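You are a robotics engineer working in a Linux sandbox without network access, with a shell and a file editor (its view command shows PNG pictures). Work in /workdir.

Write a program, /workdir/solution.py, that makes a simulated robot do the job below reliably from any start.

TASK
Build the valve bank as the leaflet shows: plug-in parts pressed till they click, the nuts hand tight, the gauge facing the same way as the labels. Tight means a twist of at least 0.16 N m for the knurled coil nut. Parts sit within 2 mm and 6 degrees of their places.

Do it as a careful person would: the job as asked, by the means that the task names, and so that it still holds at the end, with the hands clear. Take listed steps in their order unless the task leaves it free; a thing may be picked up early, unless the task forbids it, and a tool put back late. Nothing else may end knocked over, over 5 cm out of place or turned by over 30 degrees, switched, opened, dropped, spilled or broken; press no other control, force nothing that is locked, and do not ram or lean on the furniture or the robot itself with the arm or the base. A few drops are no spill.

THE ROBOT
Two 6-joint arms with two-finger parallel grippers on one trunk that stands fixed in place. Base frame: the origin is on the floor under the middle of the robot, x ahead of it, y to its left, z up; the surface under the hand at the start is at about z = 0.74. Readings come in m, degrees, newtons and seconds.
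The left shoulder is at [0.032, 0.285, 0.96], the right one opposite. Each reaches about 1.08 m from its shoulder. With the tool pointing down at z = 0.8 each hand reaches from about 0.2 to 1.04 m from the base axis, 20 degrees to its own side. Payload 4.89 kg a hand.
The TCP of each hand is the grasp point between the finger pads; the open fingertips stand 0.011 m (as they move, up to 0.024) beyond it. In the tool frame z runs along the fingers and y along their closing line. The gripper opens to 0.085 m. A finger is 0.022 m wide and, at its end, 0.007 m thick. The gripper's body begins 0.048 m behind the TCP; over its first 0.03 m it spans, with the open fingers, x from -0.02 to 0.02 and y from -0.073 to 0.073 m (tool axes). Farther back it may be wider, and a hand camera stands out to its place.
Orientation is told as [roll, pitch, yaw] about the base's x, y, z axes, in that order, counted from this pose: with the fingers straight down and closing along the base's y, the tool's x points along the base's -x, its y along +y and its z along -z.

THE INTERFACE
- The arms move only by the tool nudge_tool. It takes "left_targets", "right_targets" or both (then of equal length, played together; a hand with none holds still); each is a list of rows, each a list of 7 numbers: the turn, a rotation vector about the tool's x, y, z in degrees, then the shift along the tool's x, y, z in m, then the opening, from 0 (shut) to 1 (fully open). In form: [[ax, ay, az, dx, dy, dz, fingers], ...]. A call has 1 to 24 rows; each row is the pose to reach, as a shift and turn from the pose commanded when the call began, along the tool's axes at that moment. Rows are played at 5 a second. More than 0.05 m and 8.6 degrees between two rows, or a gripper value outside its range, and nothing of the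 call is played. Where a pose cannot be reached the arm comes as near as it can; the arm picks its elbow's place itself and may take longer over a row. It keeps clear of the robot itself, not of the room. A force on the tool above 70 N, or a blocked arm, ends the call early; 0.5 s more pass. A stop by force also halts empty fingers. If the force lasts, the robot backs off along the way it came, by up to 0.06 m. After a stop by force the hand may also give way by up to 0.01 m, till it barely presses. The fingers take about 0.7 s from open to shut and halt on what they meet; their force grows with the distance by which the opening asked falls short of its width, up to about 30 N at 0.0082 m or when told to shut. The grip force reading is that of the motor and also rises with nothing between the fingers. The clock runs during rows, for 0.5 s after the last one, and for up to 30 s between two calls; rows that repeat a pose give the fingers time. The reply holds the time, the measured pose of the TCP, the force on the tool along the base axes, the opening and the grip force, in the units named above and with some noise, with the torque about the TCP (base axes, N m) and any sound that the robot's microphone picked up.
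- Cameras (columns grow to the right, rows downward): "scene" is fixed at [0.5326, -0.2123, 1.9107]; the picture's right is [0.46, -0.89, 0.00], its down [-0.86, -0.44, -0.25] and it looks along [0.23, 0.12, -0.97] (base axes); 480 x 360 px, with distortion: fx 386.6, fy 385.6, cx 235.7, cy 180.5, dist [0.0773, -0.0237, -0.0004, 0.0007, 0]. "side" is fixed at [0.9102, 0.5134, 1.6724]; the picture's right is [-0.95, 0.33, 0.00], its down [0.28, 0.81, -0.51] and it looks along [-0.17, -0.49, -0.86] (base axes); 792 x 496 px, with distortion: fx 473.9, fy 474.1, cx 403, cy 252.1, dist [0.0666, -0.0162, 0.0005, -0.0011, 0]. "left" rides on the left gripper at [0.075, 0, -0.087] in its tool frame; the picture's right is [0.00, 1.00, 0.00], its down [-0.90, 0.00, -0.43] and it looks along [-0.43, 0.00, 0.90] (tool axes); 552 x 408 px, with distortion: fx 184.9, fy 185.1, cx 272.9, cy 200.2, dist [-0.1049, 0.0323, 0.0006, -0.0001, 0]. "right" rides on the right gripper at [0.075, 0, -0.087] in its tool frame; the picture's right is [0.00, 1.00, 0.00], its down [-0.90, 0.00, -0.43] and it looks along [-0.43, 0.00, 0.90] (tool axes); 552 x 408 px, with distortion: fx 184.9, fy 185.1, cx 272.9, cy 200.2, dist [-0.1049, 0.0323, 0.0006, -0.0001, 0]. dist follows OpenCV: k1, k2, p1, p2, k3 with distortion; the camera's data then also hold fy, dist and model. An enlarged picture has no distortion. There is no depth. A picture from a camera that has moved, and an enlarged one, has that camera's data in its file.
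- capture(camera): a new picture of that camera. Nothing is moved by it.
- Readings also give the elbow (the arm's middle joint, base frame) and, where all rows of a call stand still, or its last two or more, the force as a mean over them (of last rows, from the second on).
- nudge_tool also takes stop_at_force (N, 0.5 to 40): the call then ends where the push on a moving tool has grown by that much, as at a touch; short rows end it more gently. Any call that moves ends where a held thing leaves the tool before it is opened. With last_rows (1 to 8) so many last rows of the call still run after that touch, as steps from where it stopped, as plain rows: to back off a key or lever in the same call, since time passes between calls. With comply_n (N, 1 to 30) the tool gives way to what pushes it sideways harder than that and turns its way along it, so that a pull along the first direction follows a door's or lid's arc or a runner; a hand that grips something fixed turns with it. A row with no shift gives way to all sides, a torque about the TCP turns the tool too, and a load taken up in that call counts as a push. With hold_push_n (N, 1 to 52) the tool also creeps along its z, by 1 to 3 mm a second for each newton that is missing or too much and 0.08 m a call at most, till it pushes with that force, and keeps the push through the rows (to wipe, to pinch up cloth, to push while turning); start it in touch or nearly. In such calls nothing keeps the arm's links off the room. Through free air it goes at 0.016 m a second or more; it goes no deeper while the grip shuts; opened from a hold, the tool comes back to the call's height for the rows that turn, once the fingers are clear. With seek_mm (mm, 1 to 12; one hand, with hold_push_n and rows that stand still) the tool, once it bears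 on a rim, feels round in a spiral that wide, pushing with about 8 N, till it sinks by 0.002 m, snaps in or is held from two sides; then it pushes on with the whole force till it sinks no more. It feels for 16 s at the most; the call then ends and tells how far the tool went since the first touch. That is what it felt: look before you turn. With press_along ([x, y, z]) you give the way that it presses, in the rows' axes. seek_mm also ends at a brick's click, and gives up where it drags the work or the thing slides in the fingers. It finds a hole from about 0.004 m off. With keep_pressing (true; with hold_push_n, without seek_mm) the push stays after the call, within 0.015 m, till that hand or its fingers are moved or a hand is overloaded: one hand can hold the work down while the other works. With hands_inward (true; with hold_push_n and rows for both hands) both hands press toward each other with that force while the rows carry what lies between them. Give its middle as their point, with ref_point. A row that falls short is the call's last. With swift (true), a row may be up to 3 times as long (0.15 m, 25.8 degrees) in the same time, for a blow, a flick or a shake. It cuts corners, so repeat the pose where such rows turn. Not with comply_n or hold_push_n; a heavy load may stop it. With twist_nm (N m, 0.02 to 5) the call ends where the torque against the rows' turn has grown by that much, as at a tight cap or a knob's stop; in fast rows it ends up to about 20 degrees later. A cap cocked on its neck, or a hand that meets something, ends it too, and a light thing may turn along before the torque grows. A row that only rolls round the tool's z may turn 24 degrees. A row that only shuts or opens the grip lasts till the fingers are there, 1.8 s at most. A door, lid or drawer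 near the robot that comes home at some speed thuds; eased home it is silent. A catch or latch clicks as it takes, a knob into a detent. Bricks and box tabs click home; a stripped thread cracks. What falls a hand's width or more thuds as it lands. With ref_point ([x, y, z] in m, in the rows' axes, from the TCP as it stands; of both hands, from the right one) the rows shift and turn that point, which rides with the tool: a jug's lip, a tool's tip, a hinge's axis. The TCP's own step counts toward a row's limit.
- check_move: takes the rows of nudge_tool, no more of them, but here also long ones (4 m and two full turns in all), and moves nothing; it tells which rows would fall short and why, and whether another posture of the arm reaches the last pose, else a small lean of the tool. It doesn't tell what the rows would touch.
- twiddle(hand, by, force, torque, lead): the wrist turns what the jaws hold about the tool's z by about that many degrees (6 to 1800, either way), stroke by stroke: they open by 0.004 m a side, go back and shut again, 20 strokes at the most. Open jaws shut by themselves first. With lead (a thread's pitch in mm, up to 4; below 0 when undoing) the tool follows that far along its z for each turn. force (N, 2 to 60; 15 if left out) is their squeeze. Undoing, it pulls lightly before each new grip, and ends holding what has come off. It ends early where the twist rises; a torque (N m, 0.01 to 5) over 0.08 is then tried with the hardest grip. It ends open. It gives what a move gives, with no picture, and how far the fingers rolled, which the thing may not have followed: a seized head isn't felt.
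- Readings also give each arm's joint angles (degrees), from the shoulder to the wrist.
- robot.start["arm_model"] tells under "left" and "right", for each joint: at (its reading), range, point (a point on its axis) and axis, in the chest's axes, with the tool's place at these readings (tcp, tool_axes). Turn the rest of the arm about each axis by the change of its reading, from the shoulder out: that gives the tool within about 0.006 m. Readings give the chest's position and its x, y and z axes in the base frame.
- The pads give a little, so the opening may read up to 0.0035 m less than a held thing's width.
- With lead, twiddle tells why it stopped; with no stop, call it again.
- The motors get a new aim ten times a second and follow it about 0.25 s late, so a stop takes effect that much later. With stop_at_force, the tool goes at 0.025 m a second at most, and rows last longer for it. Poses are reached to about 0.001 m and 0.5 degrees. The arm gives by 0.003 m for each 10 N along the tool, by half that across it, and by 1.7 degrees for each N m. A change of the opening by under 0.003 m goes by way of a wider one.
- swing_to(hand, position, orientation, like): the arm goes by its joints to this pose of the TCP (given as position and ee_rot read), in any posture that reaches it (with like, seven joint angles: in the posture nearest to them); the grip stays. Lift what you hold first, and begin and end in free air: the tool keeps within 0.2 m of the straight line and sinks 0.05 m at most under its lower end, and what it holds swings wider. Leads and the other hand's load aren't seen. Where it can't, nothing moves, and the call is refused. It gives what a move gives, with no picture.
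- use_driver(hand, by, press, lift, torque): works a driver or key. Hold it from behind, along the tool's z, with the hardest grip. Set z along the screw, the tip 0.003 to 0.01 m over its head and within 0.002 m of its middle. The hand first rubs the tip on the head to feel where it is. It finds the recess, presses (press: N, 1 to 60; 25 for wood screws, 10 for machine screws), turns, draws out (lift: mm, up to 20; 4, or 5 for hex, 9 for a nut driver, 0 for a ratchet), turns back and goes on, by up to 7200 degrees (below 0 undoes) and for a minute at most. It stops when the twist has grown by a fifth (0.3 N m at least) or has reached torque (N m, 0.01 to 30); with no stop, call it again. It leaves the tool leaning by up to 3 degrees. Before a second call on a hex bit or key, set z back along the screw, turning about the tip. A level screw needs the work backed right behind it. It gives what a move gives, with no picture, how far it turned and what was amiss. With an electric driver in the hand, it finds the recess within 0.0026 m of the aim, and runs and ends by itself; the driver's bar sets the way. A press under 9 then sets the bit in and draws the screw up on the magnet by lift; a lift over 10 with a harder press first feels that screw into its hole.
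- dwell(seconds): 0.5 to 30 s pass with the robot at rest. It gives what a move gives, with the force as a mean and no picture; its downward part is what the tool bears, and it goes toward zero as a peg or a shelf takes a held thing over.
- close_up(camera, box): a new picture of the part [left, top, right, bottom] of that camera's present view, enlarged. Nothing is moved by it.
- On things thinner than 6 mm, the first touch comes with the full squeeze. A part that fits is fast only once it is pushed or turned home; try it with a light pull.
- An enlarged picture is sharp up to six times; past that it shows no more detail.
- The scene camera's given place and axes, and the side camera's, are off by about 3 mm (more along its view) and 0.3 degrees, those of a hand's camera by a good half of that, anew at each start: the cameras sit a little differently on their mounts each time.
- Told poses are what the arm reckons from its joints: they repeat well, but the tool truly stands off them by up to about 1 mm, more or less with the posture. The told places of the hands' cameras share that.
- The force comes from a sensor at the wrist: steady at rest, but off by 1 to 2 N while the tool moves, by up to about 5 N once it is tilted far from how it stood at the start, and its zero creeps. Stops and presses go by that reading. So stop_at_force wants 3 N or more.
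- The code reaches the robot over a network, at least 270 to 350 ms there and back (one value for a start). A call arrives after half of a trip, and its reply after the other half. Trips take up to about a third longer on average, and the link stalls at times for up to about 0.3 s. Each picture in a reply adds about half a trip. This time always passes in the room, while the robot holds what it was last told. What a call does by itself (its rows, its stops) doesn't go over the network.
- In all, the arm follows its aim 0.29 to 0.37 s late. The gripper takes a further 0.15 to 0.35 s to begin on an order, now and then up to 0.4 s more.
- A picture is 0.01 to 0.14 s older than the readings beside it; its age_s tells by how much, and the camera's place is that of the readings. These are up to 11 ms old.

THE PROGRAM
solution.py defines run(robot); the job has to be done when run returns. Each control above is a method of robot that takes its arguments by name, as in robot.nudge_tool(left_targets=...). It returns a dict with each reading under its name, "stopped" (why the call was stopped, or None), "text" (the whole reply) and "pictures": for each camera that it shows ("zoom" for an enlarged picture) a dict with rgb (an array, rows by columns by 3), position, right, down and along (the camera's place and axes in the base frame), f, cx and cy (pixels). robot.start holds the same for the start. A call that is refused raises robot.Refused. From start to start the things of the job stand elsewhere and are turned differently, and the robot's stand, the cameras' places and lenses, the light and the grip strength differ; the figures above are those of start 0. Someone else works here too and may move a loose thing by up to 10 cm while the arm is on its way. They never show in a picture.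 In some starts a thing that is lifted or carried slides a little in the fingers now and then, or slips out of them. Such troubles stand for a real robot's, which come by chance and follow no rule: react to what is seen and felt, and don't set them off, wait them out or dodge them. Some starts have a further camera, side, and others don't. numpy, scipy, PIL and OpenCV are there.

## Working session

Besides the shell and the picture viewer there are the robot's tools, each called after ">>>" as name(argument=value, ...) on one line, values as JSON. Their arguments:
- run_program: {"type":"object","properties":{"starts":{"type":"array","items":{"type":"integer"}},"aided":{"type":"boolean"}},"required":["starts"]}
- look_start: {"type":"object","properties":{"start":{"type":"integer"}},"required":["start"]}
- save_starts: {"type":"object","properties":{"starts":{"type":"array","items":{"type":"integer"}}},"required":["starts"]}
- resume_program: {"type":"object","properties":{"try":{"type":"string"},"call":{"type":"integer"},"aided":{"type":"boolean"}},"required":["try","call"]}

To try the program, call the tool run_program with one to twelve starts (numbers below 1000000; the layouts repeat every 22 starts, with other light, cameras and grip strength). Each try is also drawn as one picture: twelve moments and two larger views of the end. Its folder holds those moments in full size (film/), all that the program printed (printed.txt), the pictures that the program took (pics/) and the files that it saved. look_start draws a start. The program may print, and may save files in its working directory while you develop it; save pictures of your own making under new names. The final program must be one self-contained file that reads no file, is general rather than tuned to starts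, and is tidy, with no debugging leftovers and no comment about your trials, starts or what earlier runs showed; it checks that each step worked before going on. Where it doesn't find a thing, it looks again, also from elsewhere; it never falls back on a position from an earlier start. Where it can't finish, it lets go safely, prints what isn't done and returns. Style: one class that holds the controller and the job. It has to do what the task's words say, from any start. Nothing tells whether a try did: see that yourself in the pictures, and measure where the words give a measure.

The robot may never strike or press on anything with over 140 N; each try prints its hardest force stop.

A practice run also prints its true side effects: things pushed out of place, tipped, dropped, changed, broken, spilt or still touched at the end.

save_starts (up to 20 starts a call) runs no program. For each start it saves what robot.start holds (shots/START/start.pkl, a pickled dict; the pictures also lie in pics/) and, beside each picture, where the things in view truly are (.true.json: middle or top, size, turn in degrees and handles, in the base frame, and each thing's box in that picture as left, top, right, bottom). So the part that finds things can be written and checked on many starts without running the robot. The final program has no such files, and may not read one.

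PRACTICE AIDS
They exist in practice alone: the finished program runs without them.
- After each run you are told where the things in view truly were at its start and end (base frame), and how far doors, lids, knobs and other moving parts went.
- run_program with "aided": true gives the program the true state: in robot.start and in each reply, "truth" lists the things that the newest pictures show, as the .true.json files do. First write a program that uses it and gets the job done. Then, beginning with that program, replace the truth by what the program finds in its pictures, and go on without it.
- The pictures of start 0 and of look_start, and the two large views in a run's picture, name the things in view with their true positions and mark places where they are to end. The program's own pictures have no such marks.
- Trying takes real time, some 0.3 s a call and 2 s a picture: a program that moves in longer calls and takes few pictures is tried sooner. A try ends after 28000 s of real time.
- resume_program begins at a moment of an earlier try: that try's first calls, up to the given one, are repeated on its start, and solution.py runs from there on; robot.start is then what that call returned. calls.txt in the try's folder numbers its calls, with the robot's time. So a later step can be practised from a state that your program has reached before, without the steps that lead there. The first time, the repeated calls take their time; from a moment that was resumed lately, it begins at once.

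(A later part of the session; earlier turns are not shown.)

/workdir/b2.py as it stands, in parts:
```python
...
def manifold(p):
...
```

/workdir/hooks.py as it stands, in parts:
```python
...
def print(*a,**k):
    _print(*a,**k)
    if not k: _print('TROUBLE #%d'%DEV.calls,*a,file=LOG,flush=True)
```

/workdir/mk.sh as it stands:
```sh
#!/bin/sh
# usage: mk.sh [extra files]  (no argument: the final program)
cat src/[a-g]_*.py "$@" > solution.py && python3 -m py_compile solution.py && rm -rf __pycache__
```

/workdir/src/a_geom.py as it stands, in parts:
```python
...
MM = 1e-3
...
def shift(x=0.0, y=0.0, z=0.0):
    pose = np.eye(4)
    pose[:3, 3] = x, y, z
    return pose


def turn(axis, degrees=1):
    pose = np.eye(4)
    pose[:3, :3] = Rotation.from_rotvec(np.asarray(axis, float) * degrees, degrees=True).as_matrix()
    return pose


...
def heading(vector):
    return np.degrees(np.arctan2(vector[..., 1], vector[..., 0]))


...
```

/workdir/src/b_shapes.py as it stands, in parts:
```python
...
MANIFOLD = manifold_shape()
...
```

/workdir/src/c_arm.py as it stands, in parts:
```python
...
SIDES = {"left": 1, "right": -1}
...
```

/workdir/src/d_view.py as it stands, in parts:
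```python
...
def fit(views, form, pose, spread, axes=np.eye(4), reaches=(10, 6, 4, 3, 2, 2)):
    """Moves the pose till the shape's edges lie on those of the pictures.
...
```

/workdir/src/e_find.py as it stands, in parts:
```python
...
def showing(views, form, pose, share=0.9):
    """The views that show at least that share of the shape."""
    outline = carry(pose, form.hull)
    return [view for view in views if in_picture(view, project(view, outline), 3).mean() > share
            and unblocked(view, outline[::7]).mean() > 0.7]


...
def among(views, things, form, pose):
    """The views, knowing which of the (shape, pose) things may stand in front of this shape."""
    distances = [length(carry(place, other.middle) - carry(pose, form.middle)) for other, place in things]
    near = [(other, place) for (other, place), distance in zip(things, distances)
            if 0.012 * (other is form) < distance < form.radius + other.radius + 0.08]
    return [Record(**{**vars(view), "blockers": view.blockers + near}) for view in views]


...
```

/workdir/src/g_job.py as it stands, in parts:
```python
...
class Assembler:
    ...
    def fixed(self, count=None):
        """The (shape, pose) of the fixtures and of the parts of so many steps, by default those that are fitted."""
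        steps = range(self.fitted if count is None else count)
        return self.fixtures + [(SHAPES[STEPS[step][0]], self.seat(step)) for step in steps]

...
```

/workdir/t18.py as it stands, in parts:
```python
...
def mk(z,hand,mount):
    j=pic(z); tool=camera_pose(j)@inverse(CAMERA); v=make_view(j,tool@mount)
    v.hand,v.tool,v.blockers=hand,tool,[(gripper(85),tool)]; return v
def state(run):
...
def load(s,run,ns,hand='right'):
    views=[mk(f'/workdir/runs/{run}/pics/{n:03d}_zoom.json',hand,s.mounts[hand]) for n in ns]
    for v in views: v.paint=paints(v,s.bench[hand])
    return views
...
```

View /tmp/p.png

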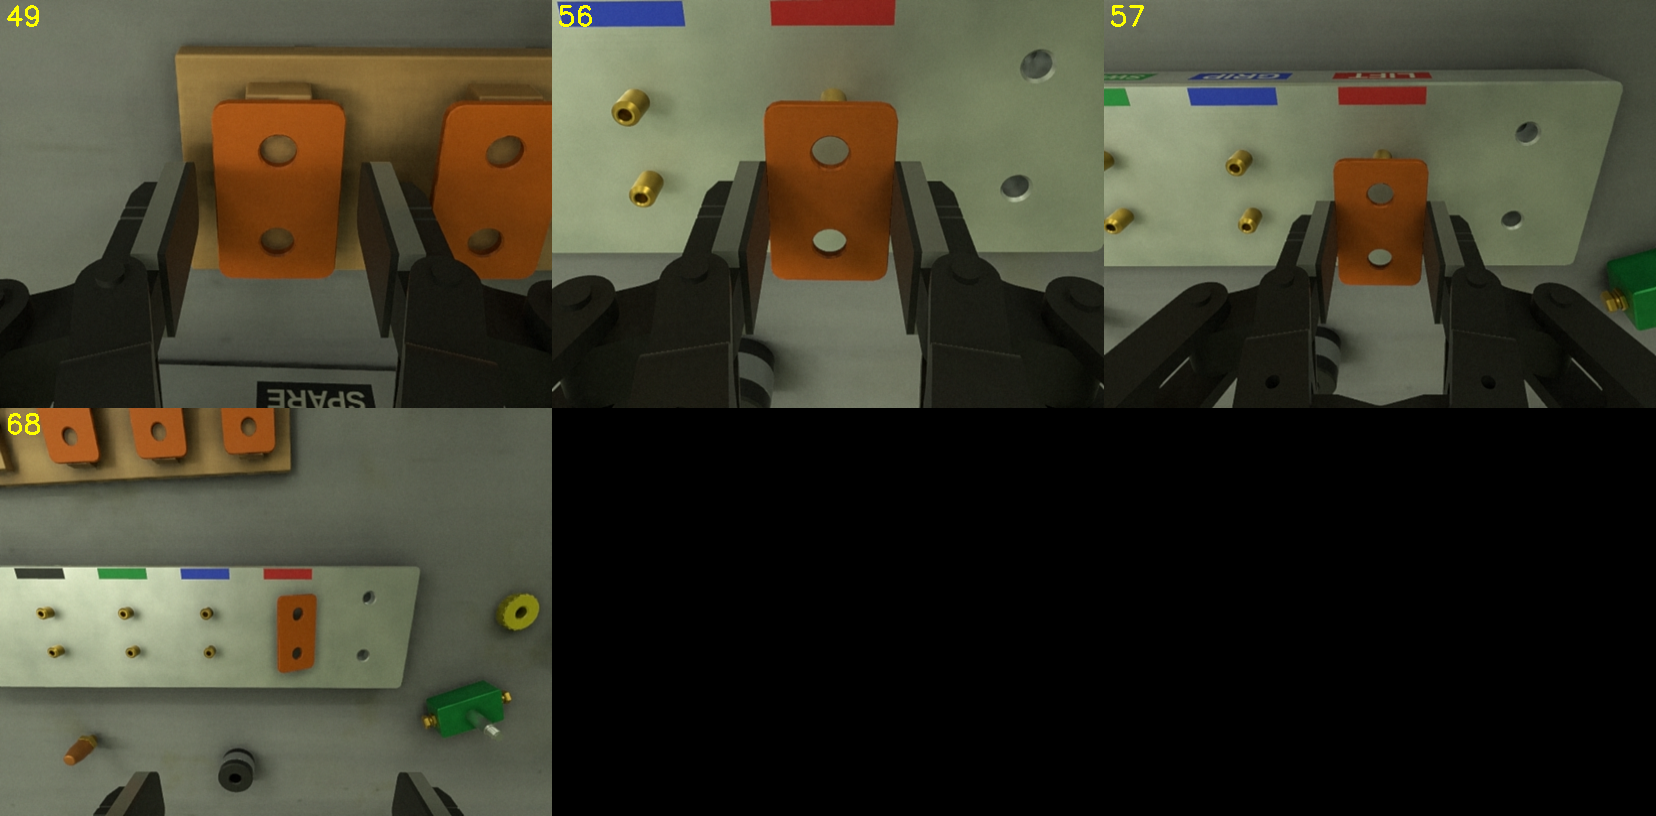

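```bash
cd /workdir; cat > solution.py <<'EOF'
def run(robot):
    s = robot.start
    for k in ("time", "right_position", "right_ee_rot", "right_wrist_force", "right_ft_torque", "right_finger_gap", "right_gripper_force", "stopped", "heard"):
        print(k, s.get(k))
    robot.close_up(camera="right", box=[176, 130, 376, 278])
EOF
```

```text
(no output)
```

>>> resume_program(try="035_start136", call=46)

```text
start 136: the program ran to its end; ended at 106 s after 1 calls; force stops 0; side effects: vb gasket3 is still touched; picture: runs/036_start136/film.png
truly, at the start (base frame, m): valve gasket middle [0.713, -0.107, 0.758], turned -88.0 degrees; valve gasket middle [0.715, -0.163, 0.758], turned -88.0 degrees; valve gasket middle [0.718, -0.219, 0.758], turned -88.0 degrees; valve gasket middle [0.72, -0.275, 0.758], turned -88.0 degrees; solenoid coil middle [0.983, 0.318, 0.755], turned -127.0 degrees; solenoid coil middle [0.845, 0.154, 0.755], turned 24.0 degrees; solenoid coil middle [0.982, -0.127, 0.755], turned -5.0 degrees; plug-in valve middle [0.657, 0.041, 0.773], turned -102.0 degrees; plug-in valve middle [0.645, 0.247, 0.773], turned -41.0 degrees; plug-in valve middle [0.92, 0.075, 0.773], turned 21.0 degrees; knurled coil nut middle [0.711, 0.294, 0.746], turned 106.0 degrees; knurled coil nut middle [0.839, 0.101, 0.746], turned 96.0 degrees; knurled coil nut middle [0.644, -0.029, 0.746], turned -37.0 degrees; blanking block middle [0.717, -0.396, 0.748], turned -147.0 degrees; manifold gauge middle [0.825, -0.409, 0.751], turned 80.0 degrees; supply coupling middle [0.648, -0.191, 0.758], turned -158.0 degrees
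truly, at the end (base frame, m): valve gasket middle [0.713, -0.107, 0.758], turned -88.0 degrees; valve gasket middle [0.715, -0.163, 0.758], turned -88.0 degrees; valve gasket middle [0.718, -0.219, 0.758], turned -88.0 degrees; valve gasket middle [0.85, -0.083, 0.785], turned -90.0 degrees; solenoid coil middle [0.983, 0.318, 0.755], turned -127.0 degrees; solenoid coil middle [0.845, 0.154, 0.755], turned 24.0 degrees; solenoid coil middle [0.982, -0.127, 0.755], turned -5.0 degrees; plug-in valve middle [0.657, 0.041, 0.773], turned -102.0 degrees; plug-in valve middle [0.645, 0.247, 0.773], turned -41.0 degrees; plug-in valve middle [0.92, 0.075, 0.773], turned 21.0 degrees; knurled coil nut middle [0.711, 0.294, 0.746], turned 106.0 degrees; knurled coil nut middle [0.839, 0.101, 0.746], turned 96.0 degrees; knurled coil nut middle [0.644, -0.029, 0.746], turned -37.0 degrees; blanking block middle [0.717, -0.396, 0.748], turned -147.0 degrees; manifold gauge middle [0.825, -0.409, 0.751], turned 80.0 degrees; supply coupling middle [0.648, -0.191, 0.758], turned -158.0 degrees
time 105.3
right_position [0.8489, -0.0822, 0.8048]
right_ee_rot [-0.3, -0.2, 0.0]
right_wrist_force [-0.4, -0.2, -0.1]
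right_ft_torque [0.02, -0.07, 0.02]
right_finger_gap 0.032
right_gripper_force 23.9
stopped None
heard None
```

>>> resume_program(try="035_start136", call=47)

```text
start 136: the program ran to its end; ended at 107 s after 1 calls; force stops 0; side effects: vb gasket3 is still touched; picture: runs/037_start136/film.png
truly, at the start (base frame, m): valve gasket middle [0.713, -0.107, 0.758], turned -88.0 degrees; valve gasket middle [0.715, -0.163, 0.758], turned -88.0 degrees; valve gasket middle [0.718, -0.219, 0.758], turned -88.0 degrees; valve gasket middle [0.72, -0.275, 0.758], turned -88.0 degrees; solenoid coil middle [0.983, 0.318, 0.755], turned -127.0 degrees; solenoid coil middle [0.845, 0.154, 0.755], turned 24.0 degrees; solenoid coil middle [0.982, -0.127, 0.755], turned -5.0 degrees; plug-in valve middle [0.657, 0.041, 0.773], turned -102.0 degrees; plug-in valve middle [0.645, 0.247, 0.773], turned -41.0 degrees; plug-in valve middle [0.92, 0.075, 0.773], turned 21.0 degrees; knurled coil nut middle [0.711, 0.294, 0.746], turned 106.0 degrees; knurled coil nut middle [0.839, 0.101, 0.746], turned 96.0 degrees; knurled coil nut middle [0.644, -0.029, 0.746], turned -37.0 degrees; blanking block middle [0.717, -0.396, 0.748], turned -147.0 degrees; manifold gauge middle [0.825, -0.409, 0.751], turned 80.0 degrees; supply coupling middle [0.648, -0.191, 0.758], turned -158.0 degrees
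truly, at the end (base frame, m): valve gasket middle [0.713, -0.107, 0.758], turned -88.0 degrees; valve gasket middle [0.715, -0.163, 0.758], turned -88.0 degrees; valve gasket middle [0.718, -0.219, 0.758], turned -88.0 degrees; valve gasket middle [0.85, -0.084, 0.784], turned -90.0 degrees; solenoid coil middle [0.983, 0.318, 0.755], turned -127.0 degrees; solenoid coil middle [0.845, 0.154, 0.755], turned 24.0 degrees; solenoid coil middle [0.982, -0.127, 0.755], turned -5.0 degrees; plug-in valve middle [0.657, 0.041, 0.773], turned -102.0 degrees; plug-in valve middle [0.645, 0.247, 0.773], turned -41.0 degrees; plug-in valve middle [0.92, 0.075, 0.773], turned 21.0 degrees; knurled coil nut middle [0.711, 0.294, 0.746], turned 106.0 degrees; knurled coil nut middle [0.839, 0.101, 0.746], turned 96.0 degrees; knurled coil nut middle [0.644, -0.029, 0.746], turned -37.0 degrees; blanking block middle [0.717, -0.396, 0.748], turned -147.0 degrees; manifold gauge middle [0.825, -0.409, 0.751], turned 80.0 degrees; supply coupling middle [0.648, -0.191, 0.758], turned -158.0 degrees
time 106.4
right_position [0.8494, -0.0839, 0.8037]
right_ee_rot [0.4, 0.0, 0.5]
right_wrist_force [-0.4, -0.2, -0.5]
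right_ft_torque [0.01, -0.04, 0.0]
right_finger_gap 0.032
right_gripper_force 23.9
stopped None
heard None
```

>>> resume_program(try="035_start136", call=48)

```text
start 136: the program ran to its end; ended at 108 s after 1 calls; force stops 0; side effects: vb gasket3 is still touched; picture: runs/038_start136/film.png
truly, at the start (base frame, m): valve gasket middle [0.713, -0.107, 0.758], turned -88.0 degrees; valve gasket middle [0.715, -0.163, 0.758], turned -88.0 degrees; valve gasket middle [0.718, -0.219, 0.758], turned -88.0 degrees; valve gasket middle [0.72, -0.275, 0.758], turned -88.0 degrees; solenoid coil middle [0.983, 0.318, 0.755], turned -127.0 degrees; solenoid coil middle [0.845, 0.154, 0.755], turned 24.0 degrees; solenoid coil middle [0.982, -0.127, 0.755], turned -5.0 degrees; plug-in valve middle [0.657, 0.041, 0.773], turned -102.0 degrees; plug-in valve middle [0.645, 0.247, 0.773], turned -41.0 degrees; plug-in valve middle [0.92, 0.075, 0.773], turned 21.0 degrees; knurled coil nut middle [0.711, 0.294, 0.746], turned 106.0 degrees; knurled coil nut middle [0.839, 0.101, 0.746], turned 96.0 degrees; knurled coil nut middle [0.644, -0.029, 0.746], turned -37.0 degrees; blanking block middle [0.717, -0.396, 0.748], turned -147.0 degrees; manifold gauge middle [0.825, -0.409, 0.751], turned 80.0 degrees; supply coupling middle [0.648, -0.191, 0.758], turned -158.0 degrees
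truly, at the end (base frame, m): valve gasket middle [0.713, -0.107, 0.758], turned -88.0 degrees; valve gasket middle [0.715, -0.163, 0.758], turned -88.0 degrees; valve gasket middle [0.718, -0.219, 0.758], turned -88.0 degrees; valve gasket middle [0.85, -0.084, 0.784], turned -90.0 degrees; solenoid coil middle [0.983, 0.318, 0.755], turned -127.0 degrees; solenoid coil middle [0.845, 0.154, 0.755], turned 24.0 degrees; solenoid coil middle [0.982, -0.127, 0.755], turned -5.0 degrees; plug-in valve middle [0.657, 0.041, 0.773], turned -102.0 degrees; plug-in valve middle [0.645, 0.247, 0.773], turned -41.0 degrees; plug-in valve middle [0.92, 0.075, 0.773], turned 21.0 degrees; knurled coil nut middle [0.711, 0.294, 0.746], turned 106.0 degrees; knurled coil nut middle [0.839, 0.101, 0.746], turned 96.0 degrees; knurled coil nut middle [0.644, -0.029, 0.746], turned -37.0 degrees; blanking block middle [0.717, -0.396, 0.748], turned -147.0 degrees; manifold gauge middle [0.825, -0.409, 0.751], turned 80.0 degrees; supply coupling middle [0.648, -0.191, 0.758], turned -158.0 degrees
time 107.6
right_position [0.8484, -0.0831, 0.8039]
right_ee_rot [-0.3, -0.2, 0.0]
right_wrist_force [-0.3, 0.2, -0.2]
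right_ft_torque [-0.03, -0.05, 0.0]
right_finger_gap 0.032
right_gripper_force 23.9
stopped None
heard None
```

>>> resume_program(try="035_start136", call=49)

```text
start 136: the program ran to its end; ended at 110 s after 1 calls; force stops 0; side effects: vb gasket3 is still touched; picture: runs/039_start136/film.png
truly, at the start (base frame, m): valve gasket middle [0.713, -0.107, 0.758], turned -88.0 degrees; valve gasket middle [0.715, -0.163, 0.758], turned -88.0 degrees; valve gasket middle [0.718, -0.219, 0.758], turned -88.0 degrees; valve gasket middle [0.72, -0.275, 0.758], turned -88.0 degrees; solenoid coil middle [0.983, 0.318, 0.755], turned -127.0 degrees; solenoid coil middle [0.845, 0.154, 0.755], turned 24.0 degrees; solenoid coil middle [0.982, -0.127, 0.755], turned -5.0 degrees; plug-in valve middle [0.657, 0.041, 0.773], turned -102.0 degrees; plug-in valve middle [0.645, 0.247, 0.773], turned -41.0 degrees; plug-in valve middle [0.92, 0.075, 0.773], turned 21.0 degrees; knurled coil nut middle [0.711, 0.294, 0.746], turned 106.0 degrees; knurled coil nut middle [0.839, 0.101, 0.746], turned 96.0 degrees; knurled coil nut middle [0.644, -0.029, 0.746], turned -37.0 degrees; blanking block middle [0.717, -0.396, 0.748], turned -147.0 degrees; manifold gauge middle [0.825, -0.409, 0.751], turned 80.0 degrees; supply coupling middle [0.648, -0.191, 0.758], turned -158.0 degrees
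truly, at the end (base frame, m): valve gasket middle [0.713, -0.107, 0.758], turned -88.0 degrees; valve gasket middle [0.715, -0.163, 0.758], turned -88.0 degrees; valve gasket middle [0.718, -0.219, 0.758], turned -88.0 degrees; valve gasket middle [0.85, -0.084, 0.785], turned -90.0 degrees; solenoid coil middle [0.983, 0.318, 0.755], turned -127.0 degrees; solenoid coil middle [0.845, 0.154, 0.755], turned 24.0 degrees; solenoid coil middle [0.982, -0.127, 0.755], turned -5.0 degrees; plug-in valve middle [0.657, 0.041, 0.773], turned -102.0 degrees; plug-in valve middle [0.645, 0.247, 0.773], turned -41.0 degrees; plug-in valve middle [0.92, 0.075, 0.773], turned 21.0 degrees; knurled coil nut middle [0.711, 0.294, 0.746], turned 106.0 degrees; knurled coil nut middle [0.839, 0.101, 0.746], turned 96.0 degrees; knurled coil nut middle [0.644, -0.029, 0.746], turned -37.0 degrees; blanking block middle [0.717, -0.396, 0.748], turned -147.0 degrees; manifold gauge middle [0.825, -0.409, 0.751], turned 80.0 degrees; supply coupling middle [0.648, -0.191, 0.758], turned -158.0 degrees
time 108.8
right_position [0.8485, -0.0832, 0.8059]
right_ee_rot [-0.2, -0.2, 0.0]
right_wrist_force [-0.2, -0.4, -0.7]
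right_ft_torque [0.04, -0.02, 0.0]
right_finger_gap 0.032
right_gripper_force 23.9
stopped None
heard None
```

>>> resume_program(try="035_start136", call=50)

```text
start 136: the program ran to its end; ended at 111 s after 1 calls; force stops 0; side effects: vb gasket3 is still touched; picture: runs/040_start136/film.png
truly, at the start (base frame, m): valve gasket middle [0.713, -0.107, 0.758], turned -88.0 degrees; valve gasket middle [0.715, -0.163, 0.758], turned -88.0 degrees; valve gasket middle [0.718, -0.219, 0.758], turned -88.0 degrees; valve gasket middle [0.72, -0.275, 0.758], turned -88.0 degrees; solenoid coil middle [0.983, 0.318, 0.755], turned -127.0 degrees; solenoid coil middle [0.845, 0.154, 0.755], turned 24.0 degrees; solenoid coil middle [0.982, -0.127, 0.755], turned -5.0 degrees; plug-in valve middle [0.657, 0.041, 0.773], turned -102.0 degrees; plug-in valve middle [0.645, 0.247, 0.773], turned -41.0 degrees; plug-in valve middle [0.92, 0.075, 0.773], turned 21.0 degrees; knurled coil nut middle [0.711, 0.294, 0.746], turned 106.0 degrees; knurled coil nut middle [0.839, 0.101, 0.746], turned 96.0 degrees; knurled coil nut middle [0.644, -0.029, 0.746], turned -37.0 degrees; blanking block middle [0.717, -0.396, 0.748], turned -147.0 degrees; manifold gauge middle [0.825, -0.409, 0.751], turned 80.0 degrees; supply coupling middle [0.648, -0.191, 0.758], turned -158.0 degrees
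truly, at the end (base frame, m): valve gasket middle [0.713, -0.107, 0.758], turned -88.0 degrees; valve gasket middle [0.715, -0.163, 0.758], turned -88.0 degrees; valve gasket middle [0.718, -0.219, 0.758], turned -88.0 degrees; valve gasket middle [0.85, -0.084, 0.786], turned -90.0 degrees; solenoid coil middle [0.983, 0.318, 0.755], turned -127.0 degrees; solenoid coil middle [0.845, 0.154, 0.755], turned 24.0 degrees; solenoid coil middle [0.982, -0.127, 0.755], turned -5.0 degrees; plug-in valve middle [0.657, 0.041, 0.773], turned -102.0 degrees; plug-in valve middle [0.645, 0.247, 0.773], turned -41.0 degrees; plug-in valve middle [0.92, 0.075, 0.773], turned 21.0 degrees; knurled coil nut middle [0.711, 0.294, 0.746], turned 106.0 degrees; knurled coil nut middle [0.839, 0.101, 0.746], turned 96.0 degrees; knurled coil nut middle [0.644, -0.029, 0.746], turned -37.0 degrees; blanking block middle [0.717, -0.396, 0.748], turned -147.0 degrees; manifold gauge middle [0.825, -0.409, 0.751], turned 80.0 degrees; supply coupling middle [0.648, -0.191, 0.758], turned -158.0 degrees
time 109.9
right_position [0.8481, -0.0831, 0.8057]
right_ee_rot [-0.2, -0.2, 0.0]
right_wrist_force [0.0, -0.3, -0.5]
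right_ft_torque [0.04, 0.01, 0.0]
right_finger_gap 0.032
right_gripper_force 23.0
stopped None
heard None
```

```bash
cd /workdir; ./mk.sh; cat src/d_view.py; sed -n 1,112p src/e_find.py; for d in runs/034_* runs/035_* runs/030_*; do echo $d $(grep -c Step $d/printed.txt) $(grep Step $d/printed.txt | head -4 | cut -d: -f1 | tr '\n' ' '); done
```

```text
# ---------------------------------------------------------------- pictures

def camera_pose(picture):
    return frame(picture["down"], picture["along"], picture["position"])


def make_view(picture, pose):
    """An enlarged picture, which has no distortion, taken from the pose."""
    rgb = np.asarray(picture["rgb"])
    tone = cv2.GaussianBlur(np.log(rgb.astype(np.float32) + 40), (0, 0), 0.8)
    brightness = tone.mean(2, keepdims=True)
    return Record(pose=pose, eye=pose[:3, 3], rgb=rgb, size=np.array(rgb.shape[1::-1]), blockers=[],
                  focal=np.array([picture["f"], picture.get("fy", picture["f"])]),
                  centre=np.array([picture["cx"], picture["cy"]]), tone=0.8 * brightness + 2.2 * (tone - brightness))


def project(view, points):
    local = (points - view.pose[:3, 3]) @ view.pose[:3, :3]
    return local[..., :2] / np.maximum(local[..., 2:], MM) * view.focal + view.centre


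def in_picture(view, pixels, border=0):
    return ((pixels >= border) & (pixels < view.size - 1 - border)).all(-1)


def unblocked(view, points, margin=1.2 * MM):
    clear = np.ones(len(points), bool)
    for form, pose in view.blockers:
        back = inverse(pose)
        clear &= ~hides(form, carry(back, points), carry(back, view.eye), margin)
    return clear


def model_edges(view, form, pose):
    """The shape's outlines and sharp edges as they would show: points, pixels, normals in the picture, weights."""
    eye = carry(inverse(pose), view.eye)
    sight = eye - form.points
    first, second = (form.first * sight).sum(1) > 0, (form.second * sight).sum(1) > 0
    index = np.flatnonzero((first != second) | (first & form.sharp))
    index = index[in_picture(view, project(view, carry(pose, form.points[index])), 4)]
    index = index[~hides(form, form.points[index], eye, -0.15 * MM)]
    index = index[unblocked(view, carry(pose, form.points[index]))]
    points = carry(pose, form.points[index])
    pixels = project(view, points)
    along = project(view, points + form.tangents[index] @ pose[:3, :3].T * 1e-4) - pixels
    across_sight = length(np.cross(form.tangents[index], unit(sight[index])))
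    return points, pixels, unit(along[:, ::-1] * [1, -1]), form.weights[index] * across_sight


def picture_edges(view, pixels, normals, reach):
    """How far along each normal the picture's nearest clear edge lies, and how much it counts (0 to 1)."""
    steps = np.arange(-int(reach) - 3, int(reach) + 4)
    line = pixels[:, None] + steps[:, None] * normals[:, None]
    side = normals[:, None, ::-1] * [1, -1]
    profile = sum(cv2.remap(view.tone, (line + k * side).astype(np.float32), None, cv2.INTER_LINEAR,
                            borderMode=cv2.BORDER_REPLICATE) for k in (-1.5, 0, 1.5)) / 3
    slope = length(profile[:, 2:] - profile[:, :-2]) / 2
    a, b, c = slope[:, :-2], slope[:, 1:-1], slope[:, 2:]
    merit = np.where((b >= a) & (b > c), b * np.exp(-0.5 * (steps[2:-2] / reach) ** 2), 0)
    best = merit.argmax(1)
    a, b, c, merit = (values[np.arange(len(best)), best] for values in (a, b, c, merit))
    offset = steps[2:-2][best] + np.clip(0.5 * (a - c) / np.minimum(a - 2 * b + c, -1e-6), -0.5, 0.5)
    return offset, np.clip((np.where(merit > 0, b, 0) - 0.02) / 0.05, 0, 1)


def best_of(fits):
    """Of (pose, merit) pairs, the one with the highest merit."""
    return max(fits, key=lambda found: found[1])


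def fit(views, form, pose, spread, axes=np.eye(4), reaches=(10, 6, 4, 3, 2, 2)):
    """Moves the pose till the shape's edges lie on those of the pictures.

    spread is how far it may be off along and about the given axes (mm and degrees). Returns the pose and the share
    of its edges that were found.
    """
    freedom = np.kron(np.eye(2), axes[:3, :3].T) * np.array(spread, float)[:, None]
    total, share = np.zeros(6), 0.0
    for reach in reaches:
        pivot = carry(pose, form.middle)
        rates, offsets, strengths, weights = [], [], [], []
        for view in views:
            points, pixels, normals, weight = model_edges(view, form, pose)
            if len(points):
                motion = freedom[:, None, :3] * MM + np.cross(np.radians(freedom[:, None, 3:]), points - pivot)
                rates.append(((project(view, points + motion * 1e-3) - pixels) * normals).sum(-1).T * 1e3)
                offset, strength = picture_edges(view, pixels, normals, reach)
                offsets.append(offset), strengths.append(strength), weights.append(weight)
        if not rates:
            return pose, 0.0
        rates, offsets, strengths, weights = map(np.concatenate, (rates, offsets, strengths, weights))
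        step = np.zeros(6)
        for _ in range(6):
            trust = weights * strengths / (1 + ((offsets - rates @ step) / (reach / 3)) ** 2) / (2 * reach)
            step = np.linalg.solve(rates.T @ (rates * trust[:, None]) + np.eye(6), rates.T @ (trust * offsets) - total)
        total += step
        change = step @ freedom
        pose = moved(turned(pose, change[3:], pivot), change[:3] * MM)
        share = (weights * np.sqrt(strengths) * (np.abs(offsets - rates @ step) < 1.5)).sum() / weights.sum()
    return pose, share


def true_mount(views):
    """How a camera truly sits on its gripper, from views of the open finger pads."""
    views = [Record(**{**vars(view), "pose": CAMERA, "eye": CAMERA[:3, 3], "blockers": []}) for view in views]
    pads, spread = shape(*pad_solids(FULL_GAP), spacing=0.5), (2, 2, 2, 0.15, 0.15, 0.15)
    starts = np.array(list(product((-3, 0, 3), (-3, -1.5, 0, 1.5, 3), (-4, 0, 4)))) * MM
    pose, _ = best_of(fit(views, pads, shift(*start), spread, reaches=(14, 10, 6, 4, 3, 2, 2)) for start in starts)
    return inverse(pose) @ CAMERA


# ---------------------------------------------------------------- telling things by colour and outline

HUES = {"wood": (22, 38, 0.3), "red": (-15, 12, 0.45), "orange": (12, 29, 0.6), "brass": (38, 50, 0.35),
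        "yellow": (50, 66, 0.42), "green": (100, 160, 0.45), "blue": (223, 250, 0.45)}
PAINT = {name: number for number, name in enumerate(["hidden", "metal", "bench", "white", "dark", *HUES])}


def bench_colour(views):
    """The colour that one camera gives the grey bench, which fills most of its views."""
    pixels = np.vstack([view.rgb[::4, ::4].reshape(-1, 3) for view in views]).astype(float) + 1
    tints = pixels / pixels.mean(1, keepdims=True)
    return np.median(pixels[length(tints - np.median(tints, 0)) < 0.06], 0)


def paints(view, bench):
    """The number of the paint in each pixel."""
    balanced = cv2.GaussianBlur((view.rgb / bench).astype(np.float32), (0, 0), 0.8)
    hue, saturation, value = cv2.split(cv2.cvtColor(balanced, cv2.COLOR_RGB2HSV))
    found = np.select([value < 0.58, saturation > 0.3, value > 1.33, value > 0.68],
                      [PAINT[name] for name in ("dark", "metal", "white", "bench")], PAINT["metal"]).astype(np.uint8)
    for name, (low, high, least) in HUES.items():
        dimmest = 0.45 if name == "wood" else 0.3
        found[((hue - low) % 360 < high - low) & (saturation > least) & (value > dimmest)] = PAINT[name]
    for form, pose in view.blockers:
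        found[silhouette(view, form, pose, 3)] = PAINT["hidden"]
    return found


def render(view, form, pose, corner=(0, 0), size=None):
    """The paints of a shape as the view would show them, in a window of the picture."""
    canvas = np.zeros(tuple(view.size if size is None else size)[::-1], np.uint8)
    solids = [carry(pose, corners) for corners in form.corners]
    for number in np.argsort([-length(corners.mean(0) - view.eye) for corners in solids]):
        if ((solids[number] - view.eye) @ view.pose[:3, 2]).min() > 0.01:
            outline = cv2.convexHull(((project(view, solids[number]) - corner) * 16).astype(np.int32))
            cv2.fillConvexPoly(canvas, outline, PAINT[form.colours[number]], shift=4)
    return canvas


def grown(mask, pixels):
    disc = cv2.getStructuringElement(cv2.MORPH_ELLIPSE, (2 * abs(pixels) + 1,) * 2)
    return (cv2.dilate if pixels > 0 else cv2.erode)(mask.astype(np.uint8), disc) > 0


def silhouette(view, form, pose, margin=0):
    return grown(render(view, form, pose), margin)


def on_level(view, pixels, height):
    """Where the pixels' lines of sight meet a level plane."""
    rays = ((pixels - view.centre) / view.focal) @ view.pose[:3, :2].T + view.pose[:3, 2]
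    return view.eye + rays * (height - view.eye[2]) / np.minimum(rays[..., 2:], -1e-3)


def match(view, paint, form, pose, leeway=(0, 0)):
    """Slides the shape over its level, by up to so many pixels, to where the paints suit it best.

    Returns that pose and how well they suit, up to 1.
    """
    middle = carry(pose, form.middle)
    rim = int(max(2, 3 * MM * view.focal[0] / ((middle - view.eye) @ view.pose[:3, 2])))
    outline = project(view, carry(pose, form.hull))
    corner = np.floor(outline.min(0)).astype(int) - rim - 2
    size = np.minimum(np.ceil(outline.max(0)).astype(int) + rim + 3 - corner, 2 * view.size)
    drawn = render(view, form, pose, corner, size)
    outside = ~grown(drawn, 1)
    leeway = np.array(leeway, int)
    window = cv2.warpAffine(paint, np.hstack([np.eye(2), (leeway - corner)[:, None]]), tuple(size + 2 * leeway),
                            flags=cv2.INTER_NEAREST, borderValue=PAINT["metal"])
    numbers, areas = np.unique(drawn[drawn > PAINT["metal"]], return_counts=True)
    weights = np.zeros(len(PAINT))
    weights[numbers] = areas ** -0.3 / (areas ** 0.7).sum()
    layers = [(0.4 * (window == PAINT["hidden"]) - 0.3 * (window == PAINT["bench"]), weights[drawn])]
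    for number in numbers:
        halo = grown(drawn == number, rim + 1) & outside
        layers.append((window == number, weights[number] * ((drawn == number) - 0.6 * halo)))
    merit = sum(cv2.matchTemplate(np.float32(seen), np.float32(wanted), cv2.TM_CCORR) for seen, wanted in layers)
    _, best, _, where = cv2.minMaxLoc(merit)
    place = on_level(view, project(view, middle) + where - leeway, middle[2])
    return moved(pose, place - middle), best


def resting(form, down, place, yaw=0):
    """The shape's pose with this side down and its middle above the place."""
    up = -unit(down)
    pose = turn(Z, yaw) @ inverse(frame(Y if abs(up[1]) < 0.7 else Z, up))
    return moved(pose, place - [*carry(pose, form.middle)[:2], carry(pose, form.hull)[:, 2].min()])


def mosaic(views, height):
    """The paints of all views laid out on a level, and a view from far above that shows them so."""
    plan = Record(pose=frame(-X, -Z, (0.88, -0.15, height + 20)), size=np.array([640, 320]), focal=np.full(2, 8000.0))
    plan.eye, plan.centre = plan.pose[:3, 3], plan.size / 2
    points = on_level(plan, np.indices(plan.size).T.astype(float), height)
    paint, nearest = np.full(points.shape[:2], PAINT["metal"], np.uint8), np.full(points.shape[:2], np.inf)
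    for view in views:
        seen = cv2.remap(view.paint, project(view, points).astype(np.float32), None, cv2.INTER_NEAREST)
        distance = np.where(seen > 0, length(points - view.eye), np.inf)
        paint, nearest = np.where(distance < nearest, seen, paint), np.minimum(distance, nearest)
    return plan, paint


def showing(views, form, pose, share=0.9):
    """The views that show at least that share of the shape."""
    outline = carry(pose, form.hull)
    return [view for view in views if in_picture(view, project(view, outline), 3).mean() > share
            and unblocked(view, outline[::7]).mean() > 0.7]


def find_fixture(views, form, base, level, yaws):
runs/034_start123 0
runs/034_start124 1 Step 18, gauge
runs/034_start125 2 Step 10, coil Step 14, nut
runs/034_start126 2 Step 5, red valve Step 13, nut
runs/034_start127 0
runs/034_start128 2 Step 14, nut Step 18, gauge
runs/034_start129 0
runs/034_start130 1 Step 13, nut
runs/034_start131 1 Step 11, coil
runs/034_start132 0
runs/034_start133 1 Step 8, blanking block
runs/034_start134 1 Step 18, gauge
runs/035_start135 11 Step 12, nut Step 12, nut Step 12, nut Step 12, nut
runs/035_start136 5 Step 1, gasket Step 1, gasket Step 9, coil Step 11, coil
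runs/035_start137 0
runs/035_start138 1 Step 8, blanking block
runs/035_start139 0
runs/035_start140 0
runs/035_start141 0
runs/035_start142 1 Step 13, nut
runs/035_start143 1 Step 8, blanking block
runs/035_start144 0
runs/035_start145 0
runs/035_start146 1 Step 8, blanking block
runs/030_start111 1 Step 11, coil
runs/030_start112 1 Step 10, coil
runs/030_start113 1 Step 11, coil
runs/030_start114 1 Step 12, nut
runs/030_start115 4 Step 10, coil Step 10, coil Step 14, nut Step 14, nut
runs/030_start116 0
runs/030_start117 2 Step 2, gasket Step 13, nut
runs/030_start118 2 Step 7, green valve Step 12, nut
runs/030_start119 3 Step 11, coil Step 12, nut Step 16, silencer
runs/030_start120 2 Step 18, gauge Step 18, gauge
runs/030_start121 1 Step 14, nut
runs/030_start122 1 Step 17, coupling
```

```bash
cd /workdir; grep -n "def among" -A10 src/e_find.py; cat > t23.py <<'EOF'
from t18 import *
np.set_printoptions(precision=4,suppress=True)
def follow(s,views,start):
    near=among(showing(views,MANIFOLD,start,0.3),s.fixed(),MANIFOLD,start)
    old=fit(near,MANIFOLD,start,(0.3,0.3,0,0,0,0.1),reaches=(3,2))[1]
    pose,share=fit(near,MANIFOLD,start,(6,6,0,0,0,2),reaches=(14,10,6,4,3,2))
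    return pose,share,old,len(near)
for run in sys.argv[1:]:
    steps=[int(l.split(',')[0][5:]) for l in open(f'runs/{run}/printed.txt') if l.startswith('Step')]
    s,_=state(run); base=s.manifold.copy(); truth=np.round(base[:2,3],2)
    zs=sorted(glob.glob(f'/workdir/runs/{run}/pics/*_zoom.json'))[20:]
    groups=[];cur=[]
    for z in zs:
        j=json.load(open(z))
        if 330<j['f']<375 and j['position'][2]>0.95: cur.append(z)
        else:
            if len(cur)>=3: groups.append(cur)
            cur=[]
    print(run,steps,'survey err',((base[:2,3]-truth)*1000).round(1),len(groups))
    for g,step in zip(groups,steps[-len(groups):] if groups else []):
        best=None
        for hand in SIDES:
            views=[mk(z,hand,s.mounts[hand]) for z in g]
            s.fitted=step-1; s.manifold=base
            r=follow(s,views,base)
            if best is None or r[1]>best[0][1]: best=(r,hand,views)
        r,hand,views=best; out=[]
        print('  step',step,hand,'n',r[3],'err',((r[0][:2,3]-truth)*1000).round(1),'yaw %.2f share %.2f old %.2f'%(heading(r[0][:3,0]),r[1],r[2]))
        for d in ((0,3,0),(4,0,0),(-6,6,1.5),(3,-10,-3)):
            s.manifold=base@shift(d[0]*MM,d[1]*MM)@turn(Z,d[2]); t=time.time(); r=follow(s,views,s.manifold)
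            print('       ',d,'err',((r[0][:2,3]-truth)*1000).round(1),'yaw %.2f share %.2f old %.2f  %.1fs'%(heading(r[0][:3,0]),r[1],r[2],time.time()-t))
EOF
(python3 t23.py 035_start136 034_start126 034_start128 > /tmp/o1.txt 2>&1 &  python3 t23.py 034_start125 030_start119 035_start138 030_start122 > /tmp/o2.txt 2>&1; wait); cat /tmp/o1.txt /tmp/o2.txt
```

```text
203:def among(views, things, form, pose):
204-    """The views, knowing which of the (shape, pose) things may stand in front of this shape."""
205-    distances = [length(carry(place, other.middle) - carry(pose, form.middle)) for other, place in things]
206-    near = [(other, place) for (other, place), distance in zip(things, distances)
207-            if 0.012 * (other is form) < distance < form.radius + other.radius + 0.08]
208-    return [Record(**{**vars(view), "blockers": view.blockers + near}) for view in views]
209-
210-
211-def judge(views, things, kind, pose, tumbled):
212-    """Fits a part to the views that show it. Its merit tells how well both its edges and its paints suit them."""
213-    form = SHAPES[kind]
035_start136 [1, 1, 9, 11, 18] survey err [-0.1 -1.7] 4
  step 1 right n 6 err [0.5 0.6] yaw 0.03 share 0.82 old 0.83
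        (0, 3, 0) err [0.5 0.6] yaw 0.03 share 0.82 old 0.84  1.0s
        (4, 0, 0) err [0.5 0.6] yaw 0.03 share 0.82 old 0.67  1.1s
        (-6, 6, 1.5) err [0.5 0.6] yaw 0.03 share 0.82 old 0.21  1.1s
        (3, -10, -3) err [0.5 0.6] yaw 0.03 share 0.82 old 0.28  1.1s
  step 9 left n 0 err [-0.1 -1.7] yaw -0.11 share 0.00 old 0.00
        (0, 3, 0) err [-0.1  1.3] yaw -0.11 share 0.00 old 0.00  0.0s
        (4, 0, 0) err [ 3.9 -1.7] yaw -0.11 share 0.00 old 0.00  0.0s
        (-6, 6, 1.5) err [-6.1  4.3] yaw 1.39 share 0.00 old 0.00  0.0s
        (3, -10, -3) err [  2.9 -11.7] yaw -3.11 share 0.00 old 0.00  0.0s
  step 11 left n 1 err [ 1.1 -0.3] yaw -0.20 share 0.94 old 0.94
        (0, 3, 0) err [ 1.1 -0.3] yaw -0.19 share 0.94 old 0.93  0.2s
        (4, 0, 0) err [ 1.2 -0.3] yaw -0.17 share 0.94 old 0.58  0.2s
        (-6, 6, 1.5) err [ 1.1 -0.3] yaw -0.20 share 0.94 old 0.20  0.2s
        (3, -10, -3) err [ 1.2 -0.4] yaw -0.18 share 0.93 old 0.18  0.1s
  step 18 left n 2 err [ 2.3 -0.3] yaw -0.06 share 0.93 old 0.93
        (0, 3, 0) err [ 2.3 -0.3] yaw -0.07 share 0.93 old 0.94  0.9s
        (4, 0, 0) err [ 2.3 -0.3] yaw -0.06 share 0.94 old 0.93  0.9s
        (-6, 6, 1.5) err [ 2.3 -0.3] yaw -0.06 share 0.93 old 0.56  1.1s
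        (3, -10, -3) err [ 2.3 -0.3] yaw -0.08 share 0.93 old 0.47  0.7s
034_start126 [5, 13] survey err [0.  0.5] 2
  step 5 left n 5 err [-0.   0.4] yaw -0.04 share 0.90 old 0.90
        (0, 3, 0) err [-0.   0.4] yaw -0.04 share 0.90 old 0.90  0.7s
        (4, 0, 0) err [-0.   0.4] yaw -0.04 share 0.90 old 0.43  0.7s
        (-6, 6, 1.5) err [-0.   0.4] yaw -0.04 share 0.90 old 0.33  0.7s
        (3, -10, -3) err [ 3.5 -4.9] yaw 0.32 share 0.37 old 0.30  0.7s
  step 13 right n 5 err [-0.4 -0.1] yaw -0.12 share 0.94 old 0.94
        (0, 3, 0) err [-0.4 -0.1] yaw -0.12 share 0.94 old 0.94  2.4s
        (4, 0, 0) err [5.1 0.9] yaw 1.91 share 0.52 old 0.41  2.6s
        (-6, 6, 1.5) err [-0.3 -0.1] yaw -0.12 share 0.93 old 0.40  2.1s
        (3, -10, -3) err [6.  0.8] yaw 1.96 share 0.50 old 0.34  1.9s
034_start128 [14, 18] survey err [-0.9  0.4] 2
  step 14 right n 6 err [-0.7  0.2] yaw 0.04 share 0.92 old 0.92
        (0, 3, 0) err [-0.7  0.2] yaw 0.04 share 0.92 old 0.92  4.1s
        (4, 0, 0) err [-0.7  0.2] yaw 0.05 share 0.92 old 0.42  3.6s
        (-6, 6, 1.5) err [-0.7  0.2] yaw 0.04 share 0.91 old 0.36  3.6s
        (3, -10, -3) err [-0.7  0.2] yaw 0.04 share 0.91 old 0.39  3.8s
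  step 18 right n 5 err [-1.3 -0.3] yaw -0.07 share 0.99 old 0.99
        (0, 3, 0) err [-1.3 -0.3] yaw -0.07 share 0.99 old 0.93  1.8s
        (4, 0, 0) err [-1.3 -0.3] yaw -0.07 share 0.99 old 0.43  1.4s
        (-6, 6, 1.5) err [-1.3 -0.3] yaw -0.07 share 0.95 old 0.20  1.3s
        (3, -10, -3) err [ -1.3 -12.8] yaw -0.07 share 0.94 old 0.17  1.4s
034_start125 [10, 14] survey err [-0.9 -0.9] 2
  step 10 right n 5 err [-0.8 -0.9] yaw 0.06 share 0.89 old 0.89
        (0, 3, 0) err [-0.8 -0.9] yaw 0.06 share 0.89 old 0.89  1.7s
        (4, 0, 0) err [2.5 0.2] yaw 2.01 share 0.57 old 0.42  2.0s
        (-6, 6, 1.5) err [-0.8 -0.9] yaw 0.05 share 0.89 old 0.44  1.8s
        (3, -10, -3) err [ 2.4 -1.9] yaw -1.54 share 0.57 old 0.43  1.7s
  step 14 left n 0 err [-0.9 -0.9] yaw 0.03 share 0.00 old 0.00
        (0, 3, 0) err [-0.9  2.1] yaw 0.03 share 0.00 old 0.00  0.0s
        (4, 0, 0) err [ 3.1 -0.9] yaw 0.03 share 0.00 old 0.00  0.0s
        (-6, 6, 1.5) err [-6.9  5.1] yaw 1.53 share 0.00 old 0.00  0.0s
        (3, -10, -3) err [  2.1 -10.9] yaw -2.97 share 0.00 old 0.00  0.0s
030_start119 [11, 12, 16] survey err [-0.2 -1.1] 3
  step 11 left n 0 err [-0.2 -1.1] yaw 0.01 share 0.00 old 0.00
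        (0, 3, 0) err [-0.2  1.9] yaw 0.01 share 0.00 old 0.00  0.0s
        (4, 0, 0) err [ 3.8 -1.1] yaw 0.01 share 0.00 old 0.00  0.0s
        (-6, 6, 1.5) err [-6.2  4.9] yaw 1.51 share 0.00 old 0.00  0.0s
        (3, -10, -3) err [  2.8 -11.1] yaw -2.99 share 0.00 old 0.00  0.0s
  step 12 right n 5 err [-0.1 -1.4] yaw 0.09 share 0.88 old 0.89
        (0, 3, 0) err [-0.1 -1.4] yaw 0.09 share 0.88 old 0.89  2.4s
        (4, 0, 0) err [-0.1 -1.4] yaw 0.09 share 0.87 old 0.36  2.0s
        (-6, 6, 1.5) err [-0.1 -1.4] yaw 0.09 share 0.87 old 0.25  2.1s
        (3, -10, -3) err [-0.1 -1.4] yaw 0.09 share 0.87 old 0.32  2.0s
  step 16 left n 1 err [-3.4 -7.7] yaw 0.08 share 1.00 old 0.36
        (0, 3, 0) err [-0.2  1.9] yaw 0.01 share 0.00 old 0.00  0.0s
        (4, 0, 0) err [-3.3 -7.7] yaw 0.06 share 1.00 old 0.01  0.1s
        (-6, 6, 1.5) err [-6.2  4.9] yaw 1.51 share 0.00 old 0.00  0.0s
        (3, -10, -3) err [-3.3 -7.7] yaw 0.06 share 1.00 old 0.34  0.1s
035_start138 [8] survey err [ 1.8 -0. ] 1
  step 8 left n 5 err [ 0.9 -0.7] yaw 0.13 share 0.98 old 0.96
        (0, 3, 0) err [ 0.9 -0.7] yaw 0.13 share 0.98 old 0.74  0.9s
        (4, 0, 0) err [ 0.9 -0.7] yaw 0.13 share 0.98 old 0.20  0.9s
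        (-6, 6, 1.5) err [ 0.9 -0.7] yaw 0.13 share 0.96 old 0.25  0.7s
        (3, -10, -3) err [  1.  -11.7] yaw 0.13 share 0.65 old 0.12  0.8s
030_start122 [17] survey err [-1.2 -0.1] 2
  step 17 right n 11 err [-1.8 -0.1] yaw 0.09 share 0.86 old 0.86
        (0, 3, 0) err [-1.8 -0.1] yaw 0.09 share 0.86 old 0.86  5.8s
        (4, 0, 0) err [2.3 0.4] yaw 1.85 share 0.46 old 0.37  6.5s
        (-6, 6, 1.5) err [-1.8 -0.1] yaw 0.09 share 0.85 old 0.39  6.2s
        (3, -10, -3) err [ 0.  -0.5] yaw -1.01 share 0.59 old 0.38  6.8s
```

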